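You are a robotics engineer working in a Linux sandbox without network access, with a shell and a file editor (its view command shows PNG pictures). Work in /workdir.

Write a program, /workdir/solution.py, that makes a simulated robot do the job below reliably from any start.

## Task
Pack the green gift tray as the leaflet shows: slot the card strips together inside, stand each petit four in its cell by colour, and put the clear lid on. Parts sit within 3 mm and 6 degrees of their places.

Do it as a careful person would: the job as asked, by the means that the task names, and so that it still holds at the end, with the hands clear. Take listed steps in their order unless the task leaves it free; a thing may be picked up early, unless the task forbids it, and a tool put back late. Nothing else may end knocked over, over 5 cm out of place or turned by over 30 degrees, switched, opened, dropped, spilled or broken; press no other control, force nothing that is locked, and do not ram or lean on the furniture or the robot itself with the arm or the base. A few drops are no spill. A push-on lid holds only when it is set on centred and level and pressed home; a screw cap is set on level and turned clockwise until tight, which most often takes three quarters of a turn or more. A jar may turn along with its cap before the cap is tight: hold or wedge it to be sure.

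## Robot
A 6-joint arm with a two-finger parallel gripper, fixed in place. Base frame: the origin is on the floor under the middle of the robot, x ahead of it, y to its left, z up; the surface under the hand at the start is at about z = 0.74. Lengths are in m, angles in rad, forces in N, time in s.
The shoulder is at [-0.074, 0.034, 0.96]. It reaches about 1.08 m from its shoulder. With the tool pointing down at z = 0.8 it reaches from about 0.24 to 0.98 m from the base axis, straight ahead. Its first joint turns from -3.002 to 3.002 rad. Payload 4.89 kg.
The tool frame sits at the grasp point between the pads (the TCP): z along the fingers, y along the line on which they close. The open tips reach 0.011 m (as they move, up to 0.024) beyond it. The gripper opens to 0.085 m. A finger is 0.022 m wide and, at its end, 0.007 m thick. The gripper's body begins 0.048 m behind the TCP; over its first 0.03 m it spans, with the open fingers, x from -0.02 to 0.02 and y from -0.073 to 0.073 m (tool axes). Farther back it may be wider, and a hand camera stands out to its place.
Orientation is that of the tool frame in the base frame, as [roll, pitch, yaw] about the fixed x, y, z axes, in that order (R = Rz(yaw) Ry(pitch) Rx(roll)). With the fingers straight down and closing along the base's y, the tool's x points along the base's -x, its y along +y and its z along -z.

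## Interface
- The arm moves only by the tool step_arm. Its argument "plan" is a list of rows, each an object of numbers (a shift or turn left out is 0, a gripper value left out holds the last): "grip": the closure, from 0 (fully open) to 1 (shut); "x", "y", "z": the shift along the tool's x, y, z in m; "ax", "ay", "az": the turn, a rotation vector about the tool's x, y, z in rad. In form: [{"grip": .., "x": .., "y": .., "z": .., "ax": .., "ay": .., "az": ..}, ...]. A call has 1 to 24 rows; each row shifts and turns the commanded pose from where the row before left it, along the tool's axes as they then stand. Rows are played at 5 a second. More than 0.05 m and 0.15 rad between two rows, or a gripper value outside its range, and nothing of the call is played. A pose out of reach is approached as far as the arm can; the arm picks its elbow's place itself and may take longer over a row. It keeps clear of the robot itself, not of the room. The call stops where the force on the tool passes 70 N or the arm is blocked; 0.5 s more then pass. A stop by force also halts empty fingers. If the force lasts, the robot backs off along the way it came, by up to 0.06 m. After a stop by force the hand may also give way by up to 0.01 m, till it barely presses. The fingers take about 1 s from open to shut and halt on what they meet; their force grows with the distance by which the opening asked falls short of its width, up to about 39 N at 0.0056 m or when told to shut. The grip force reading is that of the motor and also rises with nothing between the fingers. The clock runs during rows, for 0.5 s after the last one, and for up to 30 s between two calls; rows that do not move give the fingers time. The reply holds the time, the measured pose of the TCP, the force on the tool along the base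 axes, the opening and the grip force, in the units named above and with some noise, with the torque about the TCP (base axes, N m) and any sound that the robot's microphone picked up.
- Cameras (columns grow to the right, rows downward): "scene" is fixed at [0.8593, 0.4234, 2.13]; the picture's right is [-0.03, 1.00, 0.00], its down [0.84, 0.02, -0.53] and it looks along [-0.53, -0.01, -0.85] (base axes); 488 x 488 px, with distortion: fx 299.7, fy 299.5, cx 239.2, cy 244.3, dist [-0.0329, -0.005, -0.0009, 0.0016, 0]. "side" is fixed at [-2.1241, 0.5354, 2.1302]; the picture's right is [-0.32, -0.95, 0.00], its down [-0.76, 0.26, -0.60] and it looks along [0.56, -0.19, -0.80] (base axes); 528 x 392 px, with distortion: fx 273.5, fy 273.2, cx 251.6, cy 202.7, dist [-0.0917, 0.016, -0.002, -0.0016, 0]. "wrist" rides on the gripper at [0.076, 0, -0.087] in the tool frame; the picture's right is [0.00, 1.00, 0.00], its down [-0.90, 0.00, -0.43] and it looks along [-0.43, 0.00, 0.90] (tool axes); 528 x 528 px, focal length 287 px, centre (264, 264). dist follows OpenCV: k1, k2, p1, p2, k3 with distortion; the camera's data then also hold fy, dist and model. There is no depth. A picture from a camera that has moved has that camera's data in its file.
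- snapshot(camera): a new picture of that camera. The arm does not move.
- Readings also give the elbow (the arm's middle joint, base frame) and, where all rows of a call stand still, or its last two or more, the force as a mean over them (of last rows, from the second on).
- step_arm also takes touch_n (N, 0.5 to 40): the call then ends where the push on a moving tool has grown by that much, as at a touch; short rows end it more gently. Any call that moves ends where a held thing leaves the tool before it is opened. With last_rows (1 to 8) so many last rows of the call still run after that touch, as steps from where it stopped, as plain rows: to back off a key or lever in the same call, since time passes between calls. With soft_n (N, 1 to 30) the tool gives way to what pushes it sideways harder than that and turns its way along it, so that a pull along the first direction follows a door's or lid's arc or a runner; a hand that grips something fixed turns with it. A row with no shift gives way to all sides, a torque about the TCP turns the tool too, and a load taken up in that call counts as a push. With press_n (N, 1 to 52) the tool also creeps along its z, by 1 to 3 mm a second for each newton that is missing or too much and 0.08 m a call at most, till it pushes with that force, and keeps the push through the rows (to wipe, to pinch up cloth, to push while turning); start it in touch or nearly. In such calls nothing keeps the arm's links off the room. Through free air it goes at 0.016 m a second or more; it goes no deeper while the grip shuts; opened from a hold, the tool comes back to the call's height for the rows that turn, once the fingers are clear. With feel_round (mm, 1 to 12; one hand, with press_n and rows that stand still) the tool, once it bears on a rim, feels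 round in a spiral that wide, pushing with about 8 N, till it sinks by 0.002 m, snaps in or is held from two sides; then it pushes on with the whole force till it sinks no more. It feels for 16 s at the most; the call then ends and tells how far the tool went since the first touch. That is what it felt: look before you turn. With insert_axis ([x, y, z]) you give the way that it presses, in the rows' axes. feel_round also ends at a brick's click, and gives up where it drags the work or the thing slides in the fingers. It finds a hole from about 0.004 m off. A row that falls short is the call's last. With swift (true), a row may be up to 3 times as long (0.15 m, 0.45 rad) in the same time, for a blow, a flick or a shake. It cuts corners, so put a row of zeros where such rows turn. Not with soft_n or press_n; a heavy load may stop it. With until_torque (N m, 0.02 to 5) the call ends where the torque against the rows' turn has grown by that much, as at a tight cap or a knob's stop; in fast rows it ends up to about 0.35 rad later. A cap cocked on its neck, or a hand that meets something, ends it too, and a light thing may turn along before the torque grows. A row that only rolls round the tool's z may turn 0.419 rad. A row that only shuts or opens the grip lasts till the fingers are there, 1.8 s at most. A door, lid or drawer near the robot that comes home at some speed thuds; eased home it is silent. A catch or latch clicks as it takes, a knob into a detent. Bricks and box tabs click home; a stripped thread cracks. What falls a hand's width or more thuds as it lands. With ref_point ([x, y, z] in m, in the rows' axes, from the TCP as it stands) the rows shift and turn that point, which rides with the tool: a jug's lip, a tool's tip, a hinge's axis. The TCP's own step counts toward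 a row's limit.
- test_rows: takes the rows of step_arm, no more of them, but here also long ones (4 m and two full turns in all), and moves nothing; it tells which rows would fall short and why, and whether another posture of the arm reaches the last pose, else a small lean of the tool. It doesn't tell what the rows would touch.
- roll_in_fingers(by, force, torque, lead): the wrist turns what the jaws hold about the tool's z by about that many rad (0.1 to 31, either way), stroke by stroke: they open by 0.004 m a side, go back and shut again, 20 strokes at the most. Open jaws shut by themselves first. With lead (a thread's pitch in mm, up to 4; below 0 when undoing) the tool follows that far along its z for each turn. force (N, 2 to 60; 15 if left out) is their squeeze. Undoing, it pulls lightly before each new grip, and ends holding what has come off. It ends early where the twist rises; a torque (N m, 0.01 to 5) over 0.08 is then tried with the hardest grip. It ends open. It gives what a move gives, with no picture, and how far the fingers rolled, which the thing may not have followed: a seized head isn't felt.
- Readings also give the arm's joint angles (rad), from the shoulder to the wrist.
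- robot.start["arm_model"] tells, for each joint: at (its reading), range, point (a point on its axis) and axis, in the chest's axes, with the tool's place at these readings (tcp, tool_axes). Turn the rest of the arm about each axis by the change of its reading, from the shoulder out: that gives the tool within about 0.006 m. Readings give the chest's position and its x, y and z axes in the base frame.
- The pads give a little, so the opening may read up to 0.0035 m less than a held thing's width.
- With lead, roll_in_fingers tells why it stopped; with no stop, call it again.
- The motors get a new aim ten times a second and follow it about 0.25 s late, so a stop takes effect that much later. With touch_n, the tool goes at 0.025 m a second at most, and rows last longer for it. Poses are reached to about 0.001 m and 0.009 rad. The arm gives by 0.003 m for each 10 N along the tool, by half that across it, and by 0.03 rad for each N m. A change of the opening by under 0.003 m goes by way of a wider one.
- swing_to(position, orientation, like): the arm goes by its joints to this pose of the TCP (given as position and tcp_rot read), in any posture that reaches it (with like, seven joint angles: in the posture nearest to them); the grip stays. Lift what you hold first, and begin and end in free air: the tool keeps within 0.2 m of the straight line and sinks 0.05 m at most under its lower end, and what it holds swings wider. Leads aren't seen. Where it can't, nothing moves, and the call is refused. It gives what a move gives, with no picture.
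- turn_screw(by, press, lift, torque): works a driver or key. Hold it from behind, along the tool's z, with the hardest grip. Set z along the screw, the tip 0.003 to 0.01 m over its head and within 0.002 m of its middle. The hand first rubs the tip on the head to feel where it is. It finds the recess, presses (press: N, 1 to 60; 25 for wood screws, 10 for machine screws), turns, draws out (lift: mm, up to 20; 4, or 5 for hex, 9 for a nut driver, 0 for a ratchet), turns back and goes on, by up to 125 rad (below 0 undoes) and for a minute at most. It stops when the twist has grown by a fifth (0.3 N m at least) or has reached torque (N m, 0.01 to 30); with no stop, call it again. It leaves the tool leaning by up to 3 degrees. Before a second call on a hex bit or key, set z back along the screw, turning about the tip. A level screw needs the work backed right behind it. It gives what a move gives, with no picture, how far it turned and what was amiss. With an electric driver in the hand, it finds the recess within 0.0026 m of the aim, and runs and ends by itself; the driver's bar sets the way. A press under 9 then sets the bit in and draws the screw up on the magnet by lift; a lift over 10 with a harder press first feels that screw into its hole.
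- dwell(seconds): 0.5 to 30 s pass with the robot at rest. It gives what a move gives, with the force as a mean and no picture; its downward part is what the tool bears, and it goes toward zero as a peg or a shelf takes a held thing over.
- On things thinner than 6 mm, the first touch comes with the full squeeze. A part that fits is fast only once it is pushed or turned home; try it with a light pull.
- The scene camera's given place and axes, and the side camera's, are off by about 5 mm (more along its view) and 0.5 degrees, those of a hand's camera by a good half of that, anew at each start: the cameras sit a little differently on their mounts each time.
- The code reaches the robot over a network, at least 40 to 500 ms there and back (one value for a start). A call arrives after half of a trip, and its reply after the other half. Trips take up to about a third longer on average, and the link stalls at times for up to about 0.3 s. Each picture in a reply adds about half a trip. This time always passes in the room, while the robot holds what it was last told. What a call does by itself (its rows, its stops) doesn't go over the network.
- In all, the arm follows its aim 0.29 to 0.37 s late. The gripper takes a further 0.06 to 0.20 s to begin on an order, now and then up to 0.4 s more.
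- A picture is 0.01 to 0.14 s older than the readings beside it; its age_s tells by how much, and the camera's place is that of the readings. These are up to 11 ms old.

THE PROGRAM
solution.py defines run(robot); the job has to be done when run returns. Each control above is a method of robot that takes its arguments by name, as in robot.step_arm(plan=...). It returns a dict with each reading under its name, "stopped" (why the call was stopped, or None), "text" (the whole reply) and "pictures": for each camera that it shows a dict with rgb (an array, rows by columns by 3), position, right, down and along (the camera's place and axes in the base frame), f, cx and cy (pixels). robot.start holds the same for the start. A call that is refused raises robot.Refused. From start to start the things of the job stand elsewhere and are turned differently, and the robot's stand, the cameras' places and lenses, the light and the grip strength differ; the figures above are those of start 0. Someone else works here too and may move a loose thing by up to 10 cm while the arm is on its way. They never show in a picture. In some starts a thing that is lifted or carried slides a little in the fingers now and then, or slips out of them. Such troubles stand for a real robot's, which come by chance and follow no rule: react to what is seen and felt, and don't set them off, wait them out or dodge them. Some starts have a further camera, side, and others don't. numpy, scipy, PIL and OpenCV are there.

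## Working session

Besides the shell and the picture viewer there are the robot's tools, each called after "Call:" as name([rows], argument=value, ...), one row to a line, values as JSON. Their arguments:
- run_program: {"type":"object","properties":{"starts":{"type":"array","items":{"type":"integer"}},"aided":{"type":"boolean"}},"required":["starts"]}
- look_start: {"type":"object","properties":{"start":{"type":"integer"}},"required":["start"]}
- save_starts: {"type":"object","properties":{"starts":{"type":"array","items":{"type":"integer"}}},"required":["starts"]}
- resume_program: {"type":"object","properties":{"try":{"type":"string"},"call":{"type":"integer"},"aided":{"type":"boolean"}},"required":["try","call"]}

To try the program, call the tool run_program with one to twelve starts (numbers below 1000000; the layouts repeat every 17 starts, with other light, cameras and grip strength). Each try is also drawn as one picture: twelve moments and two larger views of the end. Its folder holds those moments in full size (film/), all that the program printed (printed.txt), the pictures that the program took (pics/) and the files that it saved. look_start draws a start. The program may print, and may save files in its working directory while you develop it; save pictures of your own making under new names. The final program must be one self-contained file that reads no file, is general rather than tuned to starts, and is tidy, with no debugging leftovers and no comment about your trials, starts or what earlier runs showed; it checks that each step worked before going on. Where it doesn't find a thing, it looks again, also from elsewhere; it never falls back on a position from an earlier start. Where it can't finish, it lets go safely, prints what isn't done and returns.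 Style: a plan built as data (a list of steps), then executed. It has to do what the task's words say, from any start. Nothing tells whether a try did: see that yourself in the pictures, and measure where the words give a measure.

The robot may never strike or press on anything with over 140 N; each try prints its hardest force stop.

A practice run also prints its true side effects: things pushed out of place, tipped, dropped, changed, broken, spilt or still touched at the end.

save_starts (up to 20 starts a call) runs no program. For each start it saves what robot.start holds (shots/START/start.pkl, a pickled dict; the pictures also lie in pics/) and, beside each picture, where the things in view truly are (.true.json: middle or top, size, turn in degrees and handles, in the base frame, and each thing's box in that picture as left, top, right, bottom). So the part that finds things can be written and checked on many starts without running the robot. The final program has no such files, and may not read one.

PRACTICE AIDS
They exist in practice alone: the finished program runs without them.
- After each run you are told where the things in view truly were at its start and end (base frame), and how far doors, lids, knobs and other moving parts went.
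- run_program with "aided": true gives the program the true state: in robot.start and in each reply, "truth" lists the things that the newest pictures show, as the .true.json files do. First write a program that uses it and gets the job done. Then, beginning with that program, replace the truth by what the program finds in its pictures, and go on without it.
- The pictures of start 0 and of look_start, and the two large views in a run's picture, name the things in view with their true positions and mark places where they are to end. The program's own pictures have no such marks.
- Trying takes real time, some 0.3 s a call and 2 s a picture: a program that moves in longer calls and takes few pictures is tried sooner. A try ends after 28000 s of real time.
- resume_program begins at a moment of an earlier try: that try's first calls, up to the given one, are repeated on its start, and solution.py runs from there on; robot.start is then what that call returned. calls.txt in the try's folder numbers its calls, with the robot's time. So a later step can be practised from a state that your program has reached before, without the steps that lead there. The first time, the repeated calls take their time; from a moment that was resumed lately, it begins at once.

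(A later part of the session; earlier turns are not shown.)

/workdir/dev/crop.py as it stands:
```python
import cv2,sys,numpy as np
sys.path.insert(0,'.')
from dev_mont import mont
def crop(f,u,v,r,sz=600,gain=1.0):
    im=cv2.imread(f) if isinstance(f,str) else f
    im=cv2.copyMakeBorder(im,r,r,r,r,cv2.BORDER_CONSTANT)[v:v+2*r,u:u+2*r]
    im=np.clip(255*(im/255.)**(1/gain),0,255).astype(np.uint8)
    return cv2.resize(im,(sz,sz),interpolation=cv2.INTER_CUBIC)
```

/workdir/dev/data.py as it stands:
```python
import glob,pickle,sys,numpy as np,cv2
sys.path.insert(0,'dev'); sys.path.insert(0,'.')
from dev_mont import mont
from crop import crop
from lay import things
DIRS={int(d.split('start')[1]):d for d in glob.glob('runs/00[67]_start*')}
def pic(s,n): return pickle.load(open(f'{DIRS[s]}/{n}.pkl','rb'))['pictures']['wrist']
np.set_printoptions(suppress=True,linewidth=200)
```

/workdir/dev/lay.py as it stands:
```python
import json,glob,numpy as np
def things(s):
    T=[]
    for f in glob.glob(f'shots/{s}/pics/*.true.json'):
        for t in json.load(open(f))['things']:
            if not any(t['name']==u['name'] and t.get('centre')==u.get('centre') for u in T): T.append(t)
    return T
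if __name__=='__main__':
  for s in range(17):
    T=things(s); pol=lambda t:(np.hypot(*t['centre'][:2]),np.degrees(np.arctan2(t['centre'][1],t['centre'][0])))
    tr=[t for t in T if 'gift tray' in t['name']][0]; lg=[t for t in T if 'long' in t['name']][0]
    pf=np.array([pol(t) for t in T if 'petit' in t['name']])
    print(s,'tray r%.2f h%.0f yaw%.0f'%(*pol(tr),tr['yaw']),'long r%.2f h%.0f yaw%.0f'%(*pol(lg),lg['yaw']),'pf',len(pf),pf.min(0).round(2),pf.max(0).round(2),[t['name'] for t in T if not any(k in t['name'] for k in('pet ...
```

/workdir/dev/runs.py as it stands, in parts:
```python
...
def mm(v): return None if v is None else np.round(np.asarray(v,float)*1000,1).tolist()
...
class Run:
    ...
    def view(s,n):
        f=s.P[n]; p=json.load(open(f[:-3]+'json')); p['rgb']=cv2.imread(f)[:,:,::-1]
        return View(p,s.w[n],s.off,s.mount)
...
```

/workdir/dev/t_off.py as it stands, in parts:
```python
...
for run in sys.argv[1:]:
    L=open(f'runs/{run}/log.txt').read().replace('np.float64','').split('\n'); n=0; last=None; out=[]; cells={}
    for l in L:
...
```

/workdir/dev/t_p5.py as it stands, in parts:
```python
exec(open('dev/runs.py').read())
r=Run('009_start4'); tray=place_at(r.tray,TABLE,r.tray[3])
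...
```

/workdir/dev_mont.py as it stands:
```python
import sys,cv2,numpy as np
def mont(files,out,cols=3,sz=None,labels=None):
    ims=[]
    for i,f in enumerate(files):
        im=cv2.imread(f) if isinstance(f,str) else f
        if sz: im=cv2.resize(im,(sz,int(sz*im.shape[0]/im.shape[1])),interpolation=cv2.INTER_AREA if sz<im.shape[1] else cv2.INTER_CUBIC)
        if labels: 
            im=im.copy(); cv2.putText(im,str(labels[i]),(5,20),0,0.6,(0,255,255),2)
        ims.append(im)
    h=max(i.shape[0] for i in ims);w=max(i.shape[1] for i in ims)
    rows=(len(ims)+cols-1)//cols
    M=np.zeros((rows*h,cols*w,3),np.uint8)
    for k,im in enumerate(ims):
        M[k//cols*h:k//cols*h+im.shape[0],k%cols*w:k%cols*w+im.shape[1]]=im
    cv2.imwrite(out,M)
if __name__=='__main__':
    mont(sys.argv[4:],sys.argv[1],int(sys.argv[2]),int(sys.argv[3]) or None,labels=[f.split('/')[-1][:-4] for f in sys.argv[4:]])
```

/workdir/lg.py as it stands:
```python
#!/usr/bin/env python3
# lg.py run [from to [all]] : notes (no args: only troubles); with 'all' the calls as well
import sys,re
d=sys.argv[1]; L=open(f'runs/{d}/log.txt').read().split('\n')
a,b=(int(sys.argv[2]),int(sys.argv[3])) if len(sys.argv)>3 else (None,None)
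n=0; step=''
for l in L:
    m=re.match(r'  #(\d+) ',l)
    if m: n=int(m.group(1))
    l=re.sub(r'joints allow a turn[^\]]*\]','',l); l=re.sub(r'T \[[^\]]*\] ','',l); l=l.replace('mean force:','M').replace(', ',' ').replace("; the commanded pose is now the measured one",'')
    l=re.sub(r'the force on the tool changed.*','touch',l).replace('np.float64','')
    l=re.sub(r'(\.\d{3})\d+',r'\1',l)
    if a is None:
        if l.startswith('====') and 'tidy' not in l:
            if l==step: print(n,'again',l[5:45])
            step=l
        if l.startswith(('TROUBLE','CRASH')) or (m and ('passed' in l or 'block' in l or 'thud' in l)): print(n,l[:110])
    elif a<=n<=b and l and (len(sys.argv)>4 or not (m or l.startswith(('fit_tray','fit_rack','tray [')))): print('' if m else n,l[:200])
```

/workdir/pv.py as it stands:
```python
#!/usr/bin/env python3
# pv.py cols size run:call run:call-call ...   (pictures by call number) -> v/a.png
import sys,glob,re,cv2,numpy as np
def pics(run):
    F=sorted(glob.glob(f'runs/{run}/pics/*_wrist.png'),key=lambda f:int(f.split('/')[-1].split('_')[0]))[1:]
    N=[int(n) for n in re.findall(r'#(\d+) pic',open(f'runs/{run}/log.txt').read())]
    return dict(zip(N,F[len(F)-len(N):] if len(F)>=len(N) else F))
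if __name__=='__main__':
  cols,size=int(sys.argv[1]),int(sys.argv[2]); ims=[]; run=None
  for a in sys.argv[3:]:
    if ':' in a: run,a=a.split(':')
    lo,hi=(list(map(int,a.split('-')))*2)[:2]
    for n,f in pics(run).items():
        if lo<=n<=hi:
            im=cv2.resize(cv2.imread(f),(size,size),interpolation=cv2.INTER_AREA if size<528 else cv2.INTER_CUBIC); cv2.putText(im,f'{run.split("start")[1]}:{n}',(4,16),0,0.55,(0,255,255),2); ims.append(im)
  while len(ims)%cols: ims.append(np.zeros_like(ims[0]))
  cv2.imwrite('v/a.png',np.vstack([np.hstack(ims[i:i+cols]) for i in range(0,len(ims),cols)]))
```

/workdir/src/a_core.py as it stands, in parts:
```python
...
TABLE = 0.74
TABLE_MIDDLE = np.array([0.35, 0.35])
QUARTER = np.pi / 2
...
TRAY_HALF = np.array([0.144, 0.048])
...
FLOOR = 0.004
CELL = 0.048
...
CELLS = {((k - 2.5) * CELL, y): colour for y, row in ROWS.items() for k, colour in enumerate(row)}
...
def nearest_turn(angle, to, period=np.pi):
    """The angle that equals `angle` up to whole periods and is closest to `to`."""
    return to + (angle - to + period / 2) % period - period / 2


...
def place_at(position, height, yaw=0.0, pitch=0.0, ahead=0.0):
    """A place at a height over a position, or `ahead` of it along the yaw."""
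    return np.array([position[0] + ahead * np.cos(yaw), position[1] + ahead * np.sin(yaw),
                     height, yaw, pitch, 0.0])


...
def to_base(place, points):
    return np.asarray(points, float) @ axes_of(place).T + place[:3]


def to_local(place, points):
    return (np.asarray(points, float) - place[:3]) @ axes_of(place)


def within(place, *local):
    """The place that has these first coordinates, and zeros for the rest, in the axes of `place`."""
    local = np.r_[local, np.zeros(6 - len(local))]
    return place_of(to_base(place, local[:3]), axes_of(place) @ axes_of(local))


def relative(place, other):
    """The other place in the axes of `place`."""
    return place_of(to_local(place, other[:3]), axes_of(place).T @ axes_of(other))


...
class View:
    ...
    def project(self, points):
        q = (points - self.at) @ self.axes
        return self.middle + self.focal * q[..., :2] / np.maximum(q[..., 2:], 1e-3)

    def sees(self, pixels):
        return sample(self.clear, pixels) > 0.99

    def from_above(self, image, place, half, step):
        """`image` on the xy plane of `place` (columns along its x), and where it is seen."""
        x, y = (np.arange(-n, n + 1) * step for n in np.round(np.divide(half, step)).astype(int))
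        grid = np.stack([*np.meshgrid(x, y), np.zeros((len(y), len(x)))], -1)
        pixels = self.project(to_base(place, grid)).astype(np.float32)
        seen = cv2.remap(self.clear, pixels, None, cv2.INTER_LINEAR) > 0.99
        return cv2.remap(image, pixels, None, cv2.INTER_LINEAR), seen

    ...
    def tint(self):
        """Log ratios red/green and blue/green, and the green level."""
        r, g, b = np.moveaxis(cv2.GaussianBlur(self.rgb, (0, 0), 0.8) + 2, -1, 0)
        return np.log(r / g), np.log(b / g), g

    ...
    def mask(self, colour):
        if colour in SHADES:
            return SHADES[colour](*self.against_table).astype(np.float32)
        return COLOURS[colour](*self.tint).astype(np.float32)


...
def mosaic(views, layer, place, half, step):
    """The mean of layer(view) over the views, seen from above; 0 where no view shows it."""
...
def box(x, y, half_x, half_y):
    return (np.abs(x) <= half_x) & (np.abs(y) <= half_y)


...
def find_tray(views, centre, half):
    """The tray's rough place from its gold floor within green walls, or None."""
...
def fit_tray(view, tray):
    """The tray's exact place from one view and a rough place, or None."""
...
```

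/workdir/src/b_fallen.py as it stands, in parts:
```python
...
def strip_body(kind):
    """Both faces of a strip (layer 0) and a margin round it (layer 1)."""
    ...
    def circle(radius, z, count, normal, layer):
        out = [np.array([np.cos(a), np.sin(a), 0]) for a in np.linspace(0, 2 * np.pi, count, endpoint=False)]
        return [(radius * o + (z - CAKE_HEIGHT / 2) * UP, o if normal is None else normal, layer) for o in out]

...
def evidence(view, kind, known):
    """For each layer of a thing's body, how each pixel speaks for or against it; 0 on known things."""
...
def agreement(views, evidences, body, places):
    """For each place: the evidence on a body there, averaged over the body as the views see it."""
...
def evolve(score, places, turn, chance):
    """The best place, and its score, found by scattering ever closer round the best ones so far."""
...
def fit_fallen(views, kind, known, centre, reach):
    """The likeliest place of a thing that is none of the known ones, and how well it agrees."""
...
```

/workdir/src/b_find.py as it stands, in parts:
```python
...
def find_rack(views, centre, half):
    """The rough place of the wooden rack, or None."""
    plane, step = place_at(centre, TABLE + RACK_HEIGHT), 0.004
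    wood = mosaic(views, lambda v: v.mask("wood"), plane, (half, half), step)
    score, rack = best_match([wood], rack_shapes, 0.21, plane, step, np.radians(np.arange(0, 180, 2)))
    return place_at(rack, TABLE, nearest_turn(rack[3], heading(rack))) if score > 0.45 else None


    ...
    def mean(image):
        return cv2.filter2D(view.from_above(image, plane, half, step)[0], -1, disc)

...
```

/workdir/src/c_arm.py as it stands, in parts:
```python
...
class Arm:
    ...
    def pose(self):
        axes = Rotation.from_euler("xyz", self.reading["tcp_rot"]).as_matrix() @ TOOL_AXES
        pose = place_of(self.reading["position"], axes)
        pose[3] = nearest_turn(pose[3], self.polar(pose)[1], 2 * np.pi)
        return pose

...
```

```bash
cd /workdir; cat > dev/t_g.py <<'E'
exec(open('dev/runs.py').read())
R=Run('011_start21'); ns=[n for n in R.P if n<28]; print(ns)
ims=[]
for n in ns[4:]:
    v=R.view(n)
    for s in (-1,1):
        p=v.project(to_base(R.tray,[s*0.141,0,0.015])); x,y=p.astype(int)
        if 30<x<498 and 30<y<470 and v.sees(p[None])[0] and np.linalg.norm(v.at-to_base(R.tray,[s*0.141,0,0.015]))<0.25:
            im=np.clip(v.rgb[y-30:y+30,x-30:x+30,::-1]*2,0,255).astype(np.uint8); im=cv2.resize(im,(360,360),interpolation=cv2.INTER_CUBIC); cv2.putText(im,str(n),(4,16),0,0.55,(0,255,255),2); ims.append(im)
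while len(ims)%4: ims.append(ims[0]*0)
cv2.imwrite('v/a.png',np.vstack([np.hstack(ims[i:i+4]) for i in range(0,len(ims),4)]))
E
python3 dev/t_g.py; ./lg.py 011_start21 34 66 all | grep -v -E "pic|fit_tray" | cut -c1-130
```

```text
[3, 5, 7, 10, 13, 16, 18, 20, 22, 24, 27]
   #34 t72.6 n3  [575.8 259.6 808.4] [3.138 -0.002 -2.267] F [-0.1 -0.3 -0.1] w 0.014 0.1 M [0.2 0.04 0.39]
   #35 t74.8 n6 {'touch_n': 2.5} [574.0 259.4 781.8] [3.138 -0.002 -2.267] F [0.3 -0.2 -0.5] w 0.014 0.1 
35 take long [576.5 260.1 780.5 873.7 0.0 0.0] 0.014 left 0.0
   #36 t76.8 n3  [574.0 259.3 781.9] [3.138 -0.002 -2.267] F [-0.2 -1.0 -0.4] w 0.001 25.2 M [-0.05 -0.05 -0.02]
   #37 t79.2 n7  [573.4 259.6 802.7] [3.138 -0.002 -2.267] F [0.4 -0.2 -0.9] w 0.001 25.3 M [-0.17 0.06 0.12]
   #38 t84.4 n21  [337.0 614.0 857.9] [-3.141 -0.002 2.377] F [0.3 0.5 0.0] w 0.001 25.0 M [-0.13 0.31 -0.31]
39 tray [0.2 -0.0 0.8]
39 fit_end 8.9 0.1
   #40 t86.9 n5  [336.7 613.9 814.1] [-3.141 0.0 2.379] F [-0.4 -0.3 0.9] w 0.001 24.6 M [-0.04 0.19 -0.13]
   #41 t88.5 n3  [337.6 613.4 812.1] [-3.141 0.0 2.379] F [0.7 0.3 -0.5] w 0.001 24.9 M [0.31 -0.08 -0.42]
   #42 t92.1 n18 {'touch_n': 5} [336.6 613.7 792.1] [3.142 -0.009 2.377] F [1.0 0.1 0.8] w 0.001 24.9 stopped in row 14: touch
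42 short_of 12.2
   #43 t97.8 n24  [628.1 215.9 794.8] [-3.14 -0.002 -2.271] F [-0.5 -0.3 -0.7] w 0.001 25.7 
   #44 t99.2 n2  [628.0 216.0 794.9] [-3.14 -0.002 -2.271] F [0.2 -0.2 -0.2] w 0.001 24.9 M [0.03 0.25 0.16]
   #45 t100.8 n3  [627.8 212.7 794.7] [-3.14 -0.002 -2.271] F [-0.6 0.3 0.6] w 0.001 25.1 M [-0.04 0.19 -0.04]
   #46 t104.3 n17 {'touch_n': 2} [629.0 211.5 775.9] [3.138 0.0 -2.266] F [-0.6 0.9 1.3] w 0.001 24.7 stopped in row 13: touch
46 set_down 0.0
   #47 t106.5 n3  [628.9 211.6 775.9] [3.138 0.0 -2.266] F [-0.1 0.0 0.1] w 0.005 0.1 M [-0.02 -0.17 -0.1]
   #48 t108.1 n3  [629.5 213.4 773.8] [3.138 0.0 -2.266] F [0.4 0.1 0.1] w 0.005 0.0 M [0.11 -0.03 -0.13]
   #49 t110.1 n3  [630.6 213.0 774.0] [3.138 0.002 -2.266] F [-0.7 -0.8 0.4] w 0.001 24.9 M [0.13 0.03 0.25]
   #50 t115.9 n24  [339.9 608.9 851.4] [3.136 0.002 2.376] F [0.5 0.4 -0.3] w 0.001 25.4 M [-0.48 0.47 -0.1]
   #51 t117.4 n3  [339.9 614.4 851.4] [3.136 0.002 2.376] F [-0.3 -0.5 0.5] w 0.001 25.3 M [-0.38 0.07 -0.56]
52 tray [-1.5 0.2 -1.7]
52 fit_end 8.3 -1.2
   #53 t119.9 n5  [339.1 615.1 810.1] [3.138 0.002 2.376] F [0.4 1.0 0.0] w 0.001 25.2 M [0.23 0.1 -0.29]
   #54 t121.5 n3  [340.4 612.9 810.4] [3.138 0.002 2.376] F [-0.1 0.6 -0.9] w 0.001 25.0 M [0.05 -0.16 -0.21]
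   #55 t125.0 n18 {'touch_n': 5} [337.0 612.3 789.5] [3.14 0.002 2.375] F [-0.1 -0.4 0.2] w 0.001 25.1 stopped in row 14: touch
55 short_of 11.5
   #56 t130.8 n24  [628.5 215.3 822.3] [-3.14 -0.002 -2.271] F [0.6 0.3 -0.5] w 0.001 24.4 
   #57 t132.4 n3  [629.0 215.8 795.0] [-3.14 -0.002 -2.272] F [-0.2 -0.9 -1.1] w 0.001 25.3 M [0.45 0.09 -0.12]
   #58 t135.8 n17 {'touch_n': 2} [630.0 215.7 773.9] [-3.14 0.003 -2.271] F [0.2 -0.3 0.1] w 0.001 25.1 stopped in row 13: touch
58 set_down -0.1
   #59 t138.0 n3  [630.0 215.8 773.8] [-3.14 0.003 -2.271] F [0.0 0.1 0.7] w 0.006 0.1 M [0.08 -0.03 -0.11]
   #60 t139.6 n3  [630.0 215.8 773.8] [-3.14 0.003 -2.271] F [0.2 -0.7 -0.5] w 0.006 0.1 M [0.07 0.05 0.01]
   #61 t141.6 n3  [630.0 215.8 773.8] [-3.14 0.003 -2.271] F [0.0 -0.8 -0.2] w 0.002 25.6 M [-0.02 -0.07 0.13]
   #62 t147.4 n24  [337.9 615.1 853.1] [-3.138 0.002 2.372] F [0.1 -0.4 0.5] w 0.002 25.7 M [-0.23 -0.06 -0.38]
63 tray [-1.7 -0.2 0.9]
63 fit_end 9.4 0.6
   #64 t149.9 n5  [335.3 612.3 811.9] [-3.138 0.002 2.372] F [0.1 -0.3 -0.5] w 0.002 24.7 M [0.06 0.14 -0.45]
   #65 t151.5 n3  [337.7 612.8 808.6] [-3.138 0.002 2.372] F [-0.4 0.3 0.2] w 0.002 25.0 M [0.05 0.09 -0.11]
   #66 t156.1 n18 {'touch_n': 5} [337.7 612.2 777.9] [-3.138 0.003 2.373] F [0.5 0.4 -0.9] w 0.002 25.1 stopped in row 18: touch
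66 short_of 0.1
```

View /workdir/v/a.png

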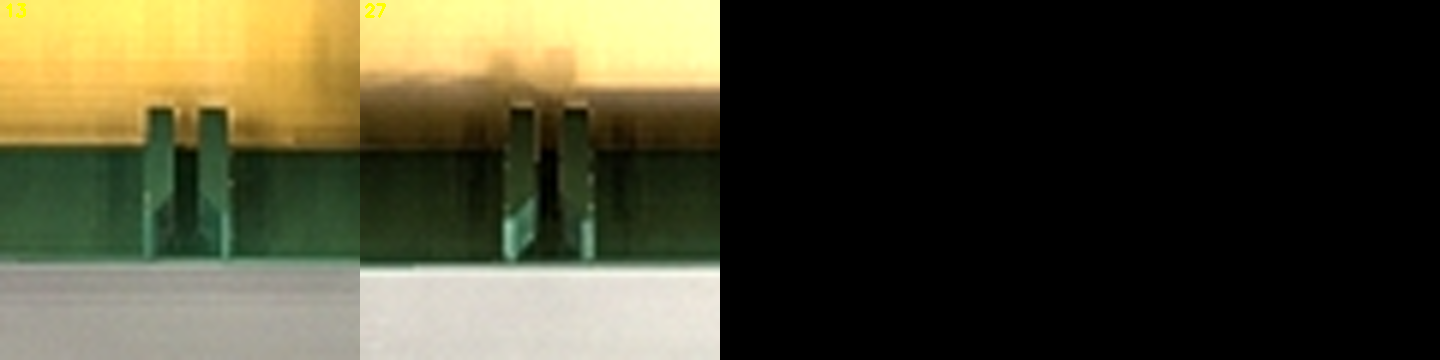

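```bash
cd /workdir; ./lg.py 011_start18 93 150 | cut -c1-170; cat dev/lib.py | head -30; cat > dev/t_s2.py <<'E'
exec(open('dev/runs.py').read())
R=Run('011_start18'); ns=[n for n in R.P if 118<=n<=140]; print(ns)
ims=[]
for n in ns[:8]:
    v=R.view(n); im=v.rgb[...,::-1].astype(np.uint8).copy(); m=v.mask('card')*v.clear>0
    im[cv2.Canny(m.astype(np.uint8)*255,50,100)>0]=(255,0,0); im=cv2.resize(im,(400,400),interpolation=cv2.INTER_AREA); cv2.putText(im,str(n),(4,16),0,0.55,(0,255,255),2); ims.append(im)
while len(ims)%4: ims.append(ims[0]*0)
cv2.imwrite('v/a.png',np.vstack([np.hstack(ims[i:i+4]) for i in range(0,len(ims),4)]))
E
python3 dev/t_s2.py
```

```text
93 short_of 17.8
93 TROUBLE the strip does not go in
93 ==== tidy
97 set_down 2.6
99 ==== slot in the short strip at -96 mm
101 rack [659.7 343.7 783.5] ssss
104 slots [np.float32(0.868) np.float32(1.0)]
104 search short [754.6 251.8 740.4 776.2 -23.9 -1688.5] 0.254
111 slots [np.float32(2.310) np.float32(3.0)]
111 locate short [754.6 251.8 740.6] [45.0 -0.0 -90.0] up [-0.7 0.71 -0.01] 0.266
115 take short [754.4 251.9 763.0 782.3 -2.8 -8.4] 0.036 left 3.1
120 set_down 0.8
129 slots [np.float32(1.932) np.float32(2.0)]
129 locate short [626.6 179.9 754.7] [-129.0 -9.0 19.0] up [-0.16 0.31 0.94] 0.043
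129 TROUBLE what has fallen is not clearly seen
129 ==== tidy
129 ==== slot in the short strip at -96 mm
131 rack [659.7 343.9 781.2] ssss
134 slots [np.float32(1.0) np.float32(1.0)]
134 search short [436.8 229.0 751.5 1866.7 -95.2 1899.7] 0.144
141 slots [np.float32(1.0) np.float32(1.0)]
141 locate short [406.7 211.7 794.4] [-164.0 -44.0 162.0] up [-0.72 0.12 -0.68] 0.041
141 TROUBLE what has fallen is not clearly seen
141 ==== tidy
141 ==== slot in the short strip at -96 mm
143 rack [659.7 343.8 782.4] ssss
146 slots [np.float32(1.0) np.float32(1.0)]
146 search short [361.4 57.7 785.2 -891.6 -388.7 1273.4] 0.172
import sys,time;sys.path.insert(0,'dev')
from data import *
exec(''.join(open(f).read() for f in sorted(glob.glob('src/[a-y]_*.py'))))
def off(s):
    d=pickle.load(open(f'shots/{s}/start.pkl','rb')); p=d['pictures']['wrist']
    return np.array(p['position'])-Rotation.from_euler('xyz',d['tcp_rot']).as_matrix()@CAMERA_AT-d['position']
def view(s,n,m=np.zeros(6)): return View(pic(s,n),0.085,off(s),m)
[125, 127, 129, 131, 134, 137, 139]
```

View /workdir/v/a.png

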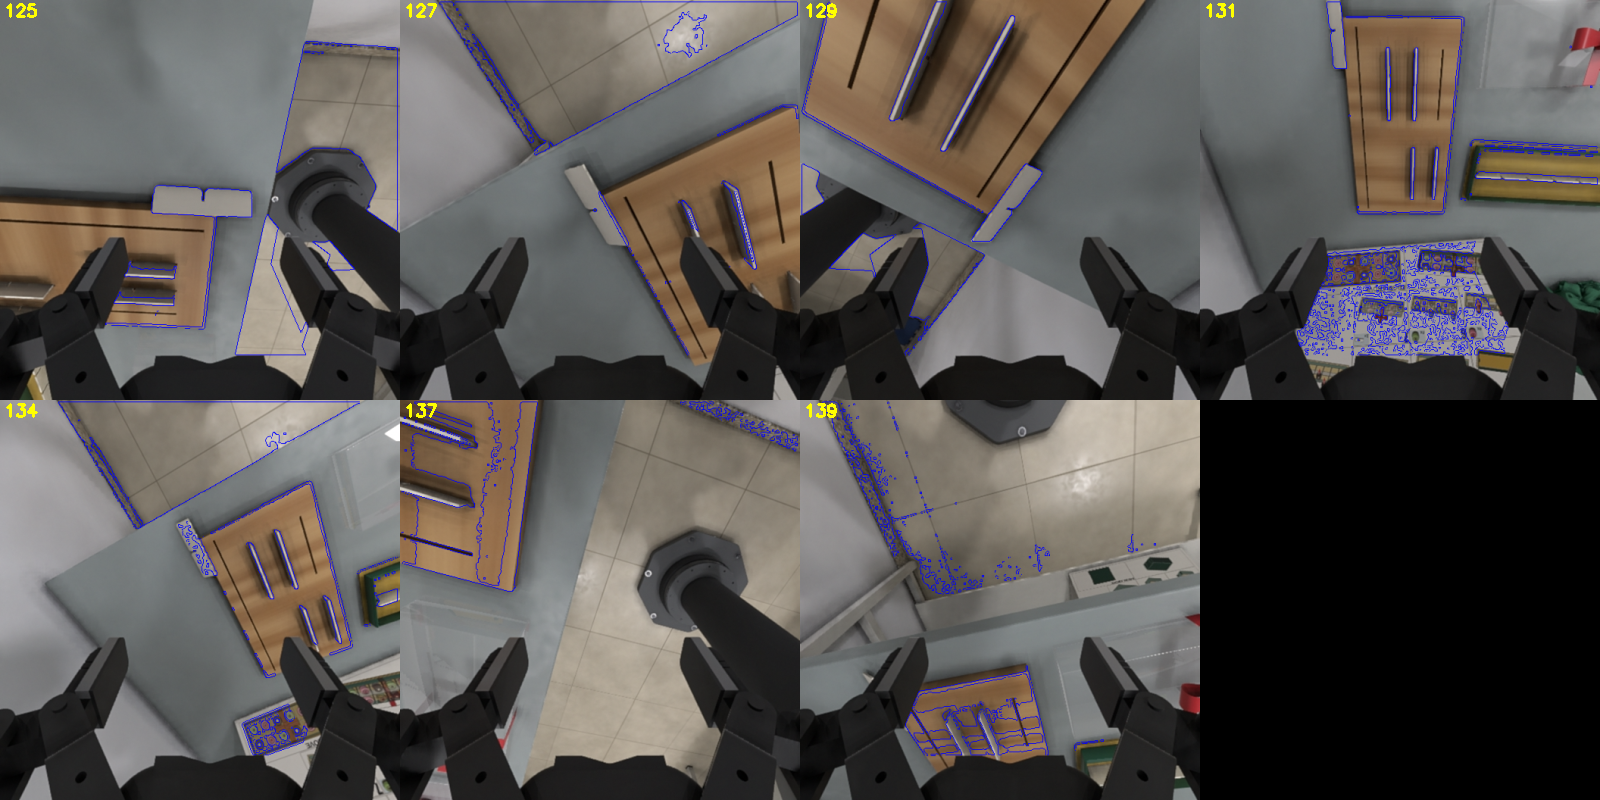

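```bash
cd /workdir; cat dev/data.py; cat dev_mont.py; ls runs/007_start5/pics | tr '\n' ' '; sed -n 1,25p dev/t_find.py
```

```text
import glob,pickle,sys,numpy as np,cv2
sys.path.insert(0,'dev'); sys.path.insert(0,'.')
from dev_mont import mont
from crop import crop
from lay import things
DIRS={int(d.split('start')[1]):d for d in glob.glob('runs/00[67]_start*')}
def pic(s,n): return pickle.load(open(f'{DIRS[s]}/{n}.pkl','rb'))['pictures']['wrist']
np.set_printoptions(suppress=True,linewidth=200)
import sys,cv2,numpy as np
def mont(files,out,cols=3,sz=None,labels=None):
    ims=[]
    for i,f in enumerate(files):
        im=cv2.imread(f) if isinstance(f,str) else f
        if sz: im=cv2.resize(im,(sz,int(sz*im.shape[0]/im.shape[1])),interpolation=cv2.INTER_AREA if sz<im.shape[1] else cv2.INTER_CUBIC)
        if labels: 
            im=im.copy(); cv2.putText(im,str(labels[i]),(5,20),0,0.6,(0,255,255),2)
        ims.append(im)
    h=max(i.shape[0] for i in ims);w=max(i.shape[1] for i in ims)
    rows=(len(ims)+cols-1)//cols
    M=np.zeros((rows*h,cols*w,3),np.uint8)
    for k,im in enumerate(ims):
        M[k//cols*h:k//cols*h+im.shape[0],k%cols*w:k%cols*w+im.shape[1]]=im
    cv2.imwrite(out,M)
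if __name__=='__main__':
    mont(sys.argv[4:],sys.argv[1],int(sys.argv[2]),int(sys.argv[3]) or None,labels=[f.split('/')[-1][:-4] for f in sys.argv[4:]])
000_scene.json 000_scene.png 000_side.json 000_side.png 000_wrist.json 000_wrist.png 004_wrist.json 004_wrist.png 006_wrist.json 006_wrist.png 009_wrist.json 009_wrist.png 011_wrist.json 011_wrist.png 014_wrist.json 014_wrist.png 016_wrist.json 016_wrist.png 019_wrist.json 019_wrist.png 021_wrist.json 021_wrist.png 024_wrist.json 024_wrist.png 026_wrist.json 026_wrist.png 029_wrist.json 029_wrist.png 031_wrist.json 031_wrist.png 034_wrist.json 034_wrist.png 036_wrist.json 036_wrist.png 039_wrist.json 039_wrist.png 041_wrist.json 041_wrist.png 044_wrist.json 044_wrist.png 046_wrist.json 046_wrist.png 049_wrist.json 049_wrist.png 051_wrist.json 051_wrist.png 054_wrist.json 054_wrist.png 056_wrist.json 056_wrist.png import sys;sys.path.insert(0,'dev')
from lib import *
M=pickle.load(open('dev/mounts.pkl','rb'))
for s in sorted(DIRS):
    if s==14: continue
    m=M[s][0]; T=things(s); S=[view(s,f'survey_{k}',m) for k in range(3)]
    rack=find_rack(S,[.35,.35],.7); lg=[t for t in T if 'long' in t['name']][0]; L=np.r_[lg['centre'],np.radians(lg['yaw'])]
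    v=view(s,'rack_0',m); r2=find_rack([v],rack,.3); st=find_strips(v,r2)
    print(s,'rack',np.round(to_local(L,rack[:3])[:2]*1e3),np.round(to_local(L,r2[:3])[:2]*1e3),np.degrees([rack[3]-L[3],r2[3]-L[3]]).round(),''.join(k[0] for k,p in st),end=' ')
    for kind,n in (('long','rack_1'),('short','rack_2')):
        t=[t for t in T if kind in t['name']][0]; P=np.r_[t['centre'],np.radians(t['yaw'])]
        g=min([p for k,p in st if k==kind],key=lambda p:apart(p,P),default=None)
        f=None if g is None else fit_strip(view(s,n,m),g,kind)
        print(kind[0],None if g is None else np.round(to_local(P,g[:3])[:2]*1e3),None if f is None else (np.round(to_local(P,f[:3])[:2]*1e3,1).tolist(),float(np.degrees(f[3]-P[3]).round(1))),end=' ')
    cp=colour_patches(S,[.35,.35],.7); c=np.median(cp,0); print('patches',len(cp),max(apart(p,c) for p in cp).__round__(2),end=' ')
    for v in (S[0],view(s,'pf_0',m)):
        C=find_cakes(v,c,.4)
        print(' '.join(col[0]+':'+','.join('%d'%(x[2]*100) for x in C if x[0]==col) for col in ('brown','pink','green')),end=' | ')
    print()
```

```bash
cd /workdir; cat > dev/t_tab.py <<'E'
import sys;sys.path.insert(0,'dev')
from lib import *
def log(*a): pass
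ims=[]
for s in sorted(DIRS):
    try: S=[view(s,f'survey_{k}') for k in range(3)]
    except Exception as e: continue
    plane,step=place_at(TABLE_MIDDLE,TABLE),0.005
    rgb=np.stack([mosaic(S,lambda v:np.ascontiguousarray(v.rgb[...,c]),plane,(0.9,0.9),step) for c in (2,1,0)],-1)
    tray=find_tray(S,TABLE_MIDDLE,0.7); rack=find_rack(S,TABLE_MIDDLE,0.7)
    im=np.clip(rgb*1.2,0,255).astype(np.uint8).copy()
    r,b=(mosaic(S,lambda v:v.tint[k],plane,(0.9,0.9),step) for k in (0,1))
    x,y=np.meshgrid(*[np.arange(-180,181)*step+0.35]*2); q=to_local(tray,np.stack([x,y,0*x],-1))
    ring=box(q[...,0],q[...,1],*TRAY_HALF+0.06)&~box(q[...,0],q[...,1],*TRAY_HALF+0.02)
    r0,b0=np.median(r[ring]),np.median(b[ring])
    m=((np.abs(r-r0)<0.1)&(np.abs(b-b0)<0.1)&(np.abs(r-r0-b+b0)<0.09)&(rgb[...,1]>0.5*np.median(rgb[...,1][ring]))).astype(np.uint8)
    m=cv2.morphologyEx(m,cv2.MORPH_OPEN,np.ones((5,5),np.uint8))
    im[cv2.Canny(m*255,50,100)>0]=(255,0,0)
    cv2.circle(im,(int(180+(0.06-0.35)/step),int(180-0.35/step)),4,(0,0,255),-1)
    ims.append(im[::-1].copy()); print(s,round(r0,2),round(b0,2),end=' | ')
mont(ims,'v/a.png',4)
E
python3 dev/t_tab.py
```

```text
0 -0.06 -0.02 | 1 -0.04 -0.02 | 2 -0.07 0.0 | 3 -0.04 -0.01 | 4 -0.06 -0.06 | 5 -0.01 -0.04 | 6 -0.03 -0.02 | 7 -0.04 -0.02 | 8 -0.05 -0.04 | 9 -0.0 -0.06 | 10 -0.04 -0.07 | 11 -0.1 0.02 | 12 -0.1 0.04 | 13 -0.09 0.05 | 14 -0.05 -0.07 | 16 -0.04 -0.02 | 
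```

View /workdir/v/a.png

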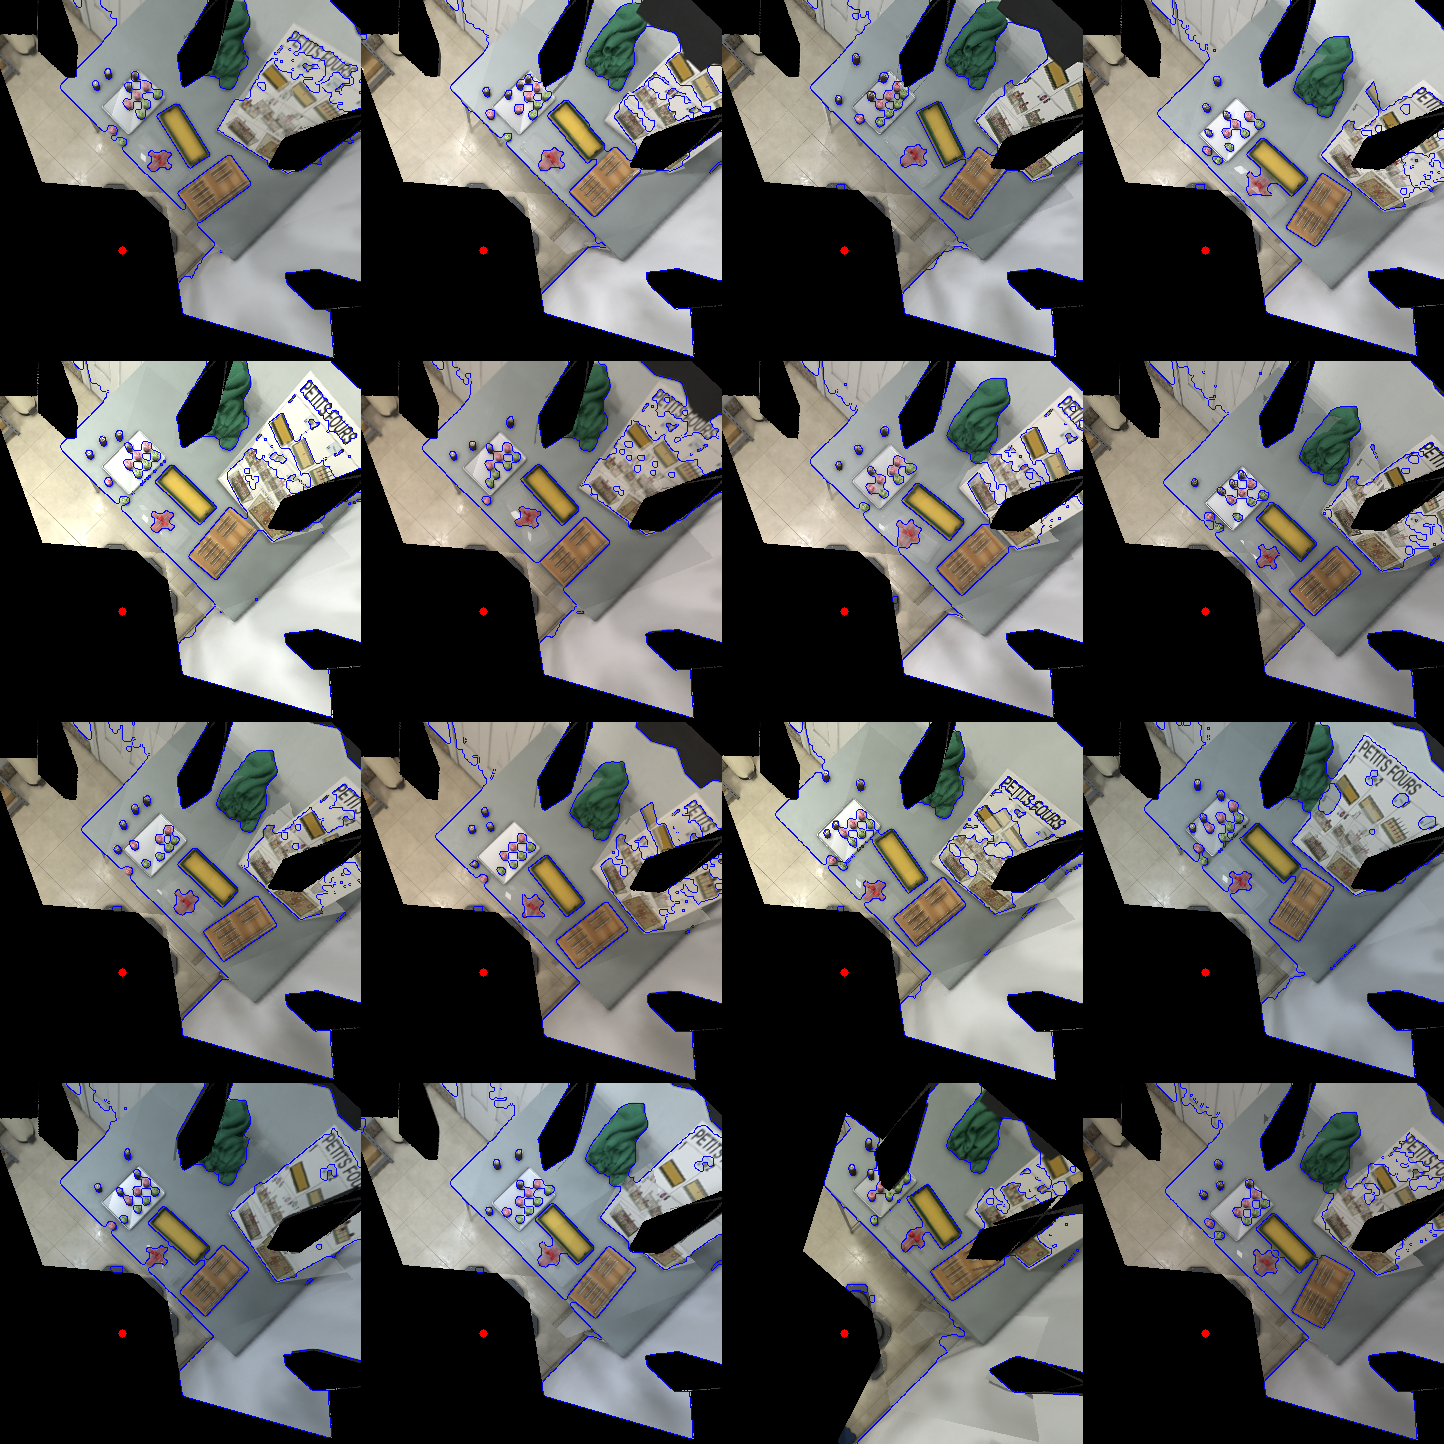

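```bash
cd /workdir; cat > dev/t_s3.py <<'E'
exec(open('dev/runs.py').read())
R=Run('011_start18'); V=[R.view(n) for n in (125,127,129)]
ev=[evidence(v,'short',[]) for v in V]; body=strip_body('short')
ch=np.random.default_rng(0)
P=np.c_[np.array([.626,.177,.748])+ch.normal(size=(3000,3))*.002,0.783+ch.normal(size=3000)*.05,ch.normal(size=3000)*.03,ch.uniform(-1.5,1.5,3000)]
p,s=evolve(lambda q:agreement(V,ev,body,q),P,np.array([.4,.2,.2]),ch); print(mm(p[:3]),np.degrees(p[3:]).round(),s,[agreement([v],[e],body,p[None]) for v,e in zip(V,ev)])
t=time.time(); q,s=fit_fallen(V,'short',[],np.array([.635,.19,.75]),0.04); print(mm(q[:3]),np.degrees(q[3:]).round(),s,time.time()-t)
ims=[]
for v,e in zip(V,ev):
    im=v.rgb[...,::-1].astype(np.uint8).copy(); im[e[0]>0]=im[e[0]>0]*0.6+np.array([100,0,0]); c=v.project(p[:3]).astype(int)
    im=cv2.resize(im,None,fx=3,fy=3,interpolation=cv2.INTER_CUBIC)
    for pl,col in ((p,(0,255,0)),(q,(0,0,255))):
        cv2.polylines(im,[(3*v.project(to_base(pl,[(x*.0475,0,z*.013) for x,z in((-1,-1),(1,-1),(1,1),(-1,1))]))+1).astype(np.int32)],True,col,1)
    ims.append(im[3*c[1]-240:3*c[1]+240,3*c[0]-240:3*c[0]+240])
mont(ims,'v/a.png',3)
E
python3 dev/t_s3.py
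```

```text
[624.8, 177.4, 747.5] [ 45.  -0. -60.] 0.0976355020489114 [array([0.29720493]), array([-0.17593846]), array([0.17164003])]
[624.9, 177.4, 747.8] [-135.    0.   60.] 0.09729269800140672 3.293029308319092
```

View /workdir/v/a.png

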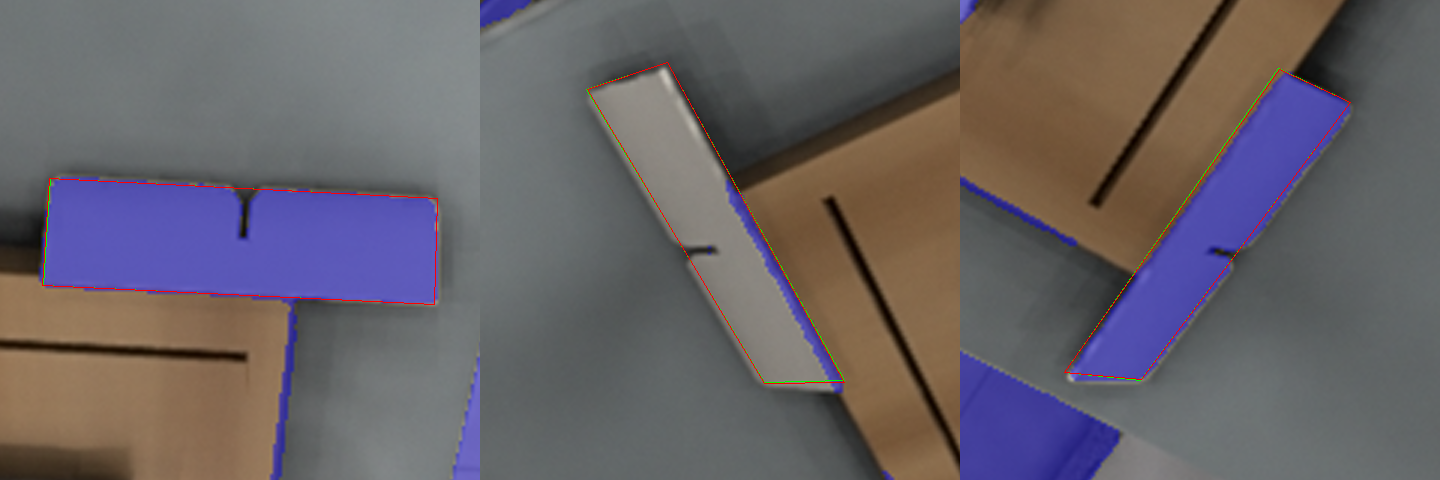

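```bash
cd /workdir; for r in runs/010* runs/009*; do echo "$r $(grep -c -E '^  #' $r/log.txt) calls: $(grep -E 'left the tool' $r/log.txt | sed -E 's/ \[.*\] w / w /; s/mean force.*stopped//' | cut -c1-70 | tr '\n' '|')"; done; grep -v '^  #' runs/010_start4/log.txt | tr '\n' '|' | cut -c1-1500; grep -n -A22 "^def run" runs/010_start4/solution.py | tail -5
```

```text
runs/010_start0 362 calls: 
runs/010_start1 382 calls:   #68 t110.6 n14  w 0.0001 29.2  in row 14: the held thing left the to|FAIL Trouble('the arm stopped short (stopped in row 14: the held thing|
runs/010_start2 349 calls:   #153 t237.9 n10  w 0.0001 33.2 stopped in row 1: the held thing left|FAIL Trouble('the arm stopped short (stopped in row 1: the held thing |  #258 t417.9 n14  w 0.0 31.8  in row 14: the held thing left the tool|FAIL Trouble('the arm stopped short (stopped in row 14: the held thing|
runs/010_start3 384 calls:   #279 t527.4 n12  w 0.0 31.3 heard: thud stopped in row 10: the held |
runs/010_start4 380 calls:   #192 t337.4 n15  w 0.0 15.3 stopped in row 11: the held thing left t|
runs/010_start9 363 calls:   #97 t183.1 n13  w 0.0 31.6  in row 13: the held thing left the tool;|FAIL Trouble('the arm stopped short (stopped in row 13: the held thing|
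runs/009_start4 608 calls:   #188 t299.4 n7  w 0.0 16.7  in row 7: the held thing left the tool; |<run_path>.Trouble: the arm stopped short (stopped in row 7: the held |  #305 t493.8 n24  w 0.0288 0.1 joints allow a turn about the tool's z|<run_path>.Trouble: the arm stopped short (stopped in row 16: the held|  #406 t697.1 n16  w 0.0294 0.2 joints allow a turn about the tool's z|<run_path>.Trouble: the arm stopped short (stopped in row 10: the held|
runs/009_start9 565 calls:   #41 t80.5 n6  w 0.0001 27.7  in row 6: the held thing left the tool;|<run_path>.Trouble: the arm stopped short (stopped in row 6: the held |
survey [ 0.374       0.586       0.74       -0.78539816] [0.554      0.334      0.772      0.83775804] [ 0.251       0.443       0.7834     -0.73303829] [('pink', [96.5, 720.5, 773.0]), ('pink', [-5.5, 638.5, 773.0]), ('pink', [139.5, 763.5, 773.0]), ('brown', [-99.5, 772.5, 773.0]), ('brown', [-34.5, 838.5, 773.0]), ('brown', [44.5, 865.5, 773.0]), ('brown', [96.5, 806.5, 773.0]), ('pink', [180.5, 805.5, 773.0]), ('green', [180.5, 720.5, 773.0]), ('green', [137.5, 677.5, 773.0]), ('green', [222.5, 763.5, 773.0]), ('green', [77.5, 548.5, 773.0])]|tray [0.2, -4.5, 0.0, 18.2]|mount [0.7, -1.3, 1.0, 0.4, 0.0, -1.5] [373.0, 581.4, 739.9, -766.2] 0.28215872033462325|gripped long 0.0023 15.0|down 4.4|gripped short 0.0019 14.8|down 7.5|gripped short 0.0021 15.2|down 8.8|gripped short 0.0019 14.5|down 7.8|gripped short 0.0018 14.6|down 9.0|gripped short 0.0022 15.4|down 6.0|gripped pink [-1.0, -0.9, -2.0] 0.0318 20.8|INHAND [0.2, 1.1, 0.4] 0.0318|INHAND [0.1, 1.1, 0.4] 0.0318|down 0.1|gripped pink [-0.3, -0.1, -1.4] 0.0325 20.9|INHAND [-0.1, 0.2, 0.3] 0.0325|INHAND None 0.0|down -3.0|gripped pink [-1.7, -1.1, -3.7] 0.032 20.9|INHAND [-0.1, 1.1, 0.6] 0.032|INHAND [-0.0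, 1.2, 0.4] 0.032|down 1.6|gripped brown [1.1, -0.3, -3.6] 0.0318 20.8|INHAND [-0.2, 0.5, -0.3] 0.0318|INHAND [-0.2, 0.6, -0.1] 0.0318|down 1.6|gripped brown [1.2, 0.1, -1.3] 0.0316 21.1|INHAND [0.1, 0.0, -1.1] 0.0316|INHAND [-0.2, 0.0, -0.4] 0.0316|down -0.8|gripped brown [-3.4, 0.5, -0.2] 0.0318 20.4|INHAND [-0.0, -0.3
922-        ring = fit_ring([low], colour, ring)
923-        grasp = pose_at(ring, ring[2] - 0.031 + 0.010 + 0.023, yaw)
924-        arm.move(pose_at(ring, 0.81, yaw), exact=True)
925-        if arm.feel(grasp[2], 2, 0.005): raise Trouble('met')
926-        arm.grip(0.0)
```

```bash
cd /workdir; cat > dev/t_c.py <<'E'
exec(open('dev/runs.py').read())
for name in ('011_start0','011_start21','011_start26','011_start18'):
    R=Run(name); ns=[(n,l) for n,l in R.notes if l.startswith('inspect')]
    E=[];C=[]
    for n,l in ns[::3]:
        v=R.view(n); tray=find_tray([v],R.tray,0.3); tray[3]=nearest_turn(tray[3],R.tray[3]); tray=fit_tray(v,tray)
        cells=eval(l[l.index('{'):].replace('np.float64',''))
        r,b,g=v.tint; loose=((b<-0.25)&(r>0)&(r<-0.6*b)&(g>25)).astype(np.float32)
        for c in CELLS:
            k=(round(c[0]/CELL+2.5),int(c[1]>0)); pl=within(tray,*c,FLOOR+0.016)
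            t=[np.median(v.from_above(x,pl,(0.006,0.006),0.001)[0]) for x in v.tint]+[v.from_above(x,pl,(0.006,0.006),0.001)[0].mean() for x in (v.mask('gold'),loose)]
            (C if cells.get(k) else E).append(t)
    for nm,a in (('empty',E),('cake',C)):
        if a: print(name,nm,len(a),np.min(a,0).round(2),np.max(a,0).round(2))
E
python3 dev/t_c.py
```

```text
Traceback (most recent call last):
  File "/workdir/dev/t_c.py", line 6, in <module>
    v=R.view(n); tray=find_tray([v],R.tray,0.3); tray[3]=nearest_turn(tray[3],R.tray[3]); tray=fit_tray(v,tray)
                                                                      ~~~~^^^
TypeError: 'NoneType' object is not subscriptable
```

```bash
cd /workdir; cat > dev/t_c.py <<'E'
exec(open('dev/runs.py').read())
bm=best_match
def best_match(*a):
    r=bm(*a); best_match.s=r[0]; return r
for name in ('011_start0','011_start21','011_start26','011_start18'):
    R=Run(name); ns=[(n,l) for n,l in R.notes if l.startswith('inspect')]
    E=[];C=[];S=[]
    for n,l in ns[::3]+ns[-1:]:
        v=R.view(n); find_tray([v],R.tray,0.3); S.append(round(best_match.s,2)); tray=fit_tray(v,place_at(v.pose,TABLE,v.pose[3]-QUARTER))
        cells=eval(l[l.index('{'):].replace('np.float64',''))
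        r,b,g=v.tint; loose=((b<-0.25)&(r>0)&(r<-0.6*b)&(g>25)).astype(np.float32)
        for c in CELLS:
            k=(round(c[0]/CELL+2.5),int(c[1]>0)); pl=within(tray,*c,FLOOR+0.016)
            t=[np.median(v.from_above(x,pl,(0.006,0.006),0.001)[0]) for x in v.tint]+[v.from_above(x,pl,(0.006,0.006),0.001)[0].mean() for x in (v.mask('gold'),loose)]
            (C if cells.get(k) else E).append(t)
    print(S)
    for nm,a in (('empty',E),('cake',C)):
        if a: print(name,nm,len(a),np.min(a,0).round(2),np.max(a,0).round(2))
E
python3 dev/t_c.py
```

```text
[1.18, 0.99, 0.82, 0.75, 0.63, 0.49, 0.33, 0.24]
011_start0 empty 57 [ 0.16 -0.8  64.36  0.92  1.  ] [  0.19  -0.59 115.05   1.     1.  ]
011_start0 cake 39 [-0.17 -0.51 71.87  0.    0.  ] [  0.57   0.12 131.42   0.     0.1 ]
[1.0, 0.85, 0.67, 0.61, 0.54, 0.47, 0.5, 0.41, 0.33, 0.29, 0.2, 0.19, 0.19]
011_start21 empty 76 [ 0.22 -0.89 48.59  0.02  1.  ] [  0.28  -0.52 121.23   1.     1.  ]
011_start21 cake 80 [-0.08 -0.53 67.31  0.    0.  ] [  0.72   0.1  131.27   0.07   0.19]
[1.19, 0.96, 0.84, 0.7, 0.57, 0.52, 0.47, 0.33, 0.33]
011_start26 empty 55 [ 0.11 -0.8  60.88  0.03  1.  ] [  0.14  -0.53 117.4    1.     1.  ]
011_start26 cake 53 [-0.22 -0.46 58.52  0.    0.  ] [  0.55   0.16 129.24   0.     0.03]
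[1.09, 1.09]
011_start18 empty 24 [ 0.17 -0.77 85.26  0.24  1.  ] [  0.2   -0.54 141.09   1.     1.  ]
```

```bash
cd /workdir; cat > dev/t_c2.py <<'E'
exec(open('dev/runs.py').read())
def packed(v):
    r,b,g=v.tint
    return np.maximum.reduce([v.mask('gold'),v.mask('pink'),v.mask('green'),((r>0.15)&(b>-0.75*r)&(g<60)).astype(np.float32)])
def test(views,centre,half):
    plane, step = place_at(centre, TABLE + 0.015), 0.004
    layers=[mosaic(views,f,plane,(half,half),step) for f in (packed,lambda v:v.mask('wall'))]
    Y=np.radians(np.arange(0,180,3)); s,t=best_match(layers,tray_shapes,0.2,plane,step,Y)
    n=len(layers[0])//2; x,y=np.meshgrid(*[np.arange(-n,n+1)*step]*2); q=to_local(t,np.stack([x+centre[0],y+centre[1],0*x],-1))
    out=~box(q[...,0],q[...,1],*TRAY_HALF+0.015)
    s2,_=best_match([l*out for l in layers],tray_shapes,0.2,plane,step,Y[::2])
    return s,s2,t
for name in ('011_start0','011_start21','011_start26'):
    R=Run(name); ns=[n for n,l in R.notes if l.startswith('inspect')]
    for n in (ns[0],ns[len(ns)//2],ns[-1]):
        v=R.view(n); s,s2,t=test([v],R.tray,0.3); f=fit_tray(v,place_at(v.pose,TABLE,v.pose[3]-QUARTER)); print(n,'%.2f/%.2f'%(s,s2),mm(relative(f,t)[:2]),end=' | ')
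    ss=[n for n,l in R.notes if l.startswith('survey')]
    for n in ss:
        P=[m for m in R.P if m<=n][-3:]; s,s2,t=test([R.view(m) for m in P],TABLE_MIDDLE,0.7); print('survey',n,'%.2f/%.2f'%(s,s2),mm(relative(R.tray,t)[:2]),end=' ')
    n=list(R.P)[-1]; s,s2,t=test([R.view(n)],R.tray,0.3); print('lid on','%.2f/%.2f'%(s,s2),mm(relative(R.tray,t)[:2]))
E
python3 dev/t_c2.py
```

```text
40 1.15/0.04 [-0.0, 0.1] | 257 0.75/0.05 [-0.7, -0.0] | 432 0.60/0.05 [-0.7, 0.1] | survey 7 1.21/0.35 [4.0, -1.1] lid on 0.28/0.02 [32.2, -1.1]
70 0.98/0.11 [-0.5, -0.7] | 463 0.56/0.08 [1.7, -2.1] | 837 0.50/0.08 [-2.8, -1.4] | survey 7 1.25/0.38 [3.4, -1.5] lid on 0.27/0.03 [-0.1, -5.7]
46 1.17/0.06 [0.7, -0.8] | 273 0.69/0.15 [0.5, -0.5] | 495 0.67/0.14 [0.7, -1.1] | survey 7 1.27/0.53 [1.8, 0.7] lid on 0.26/0.03 [2.5, 3.1]
```

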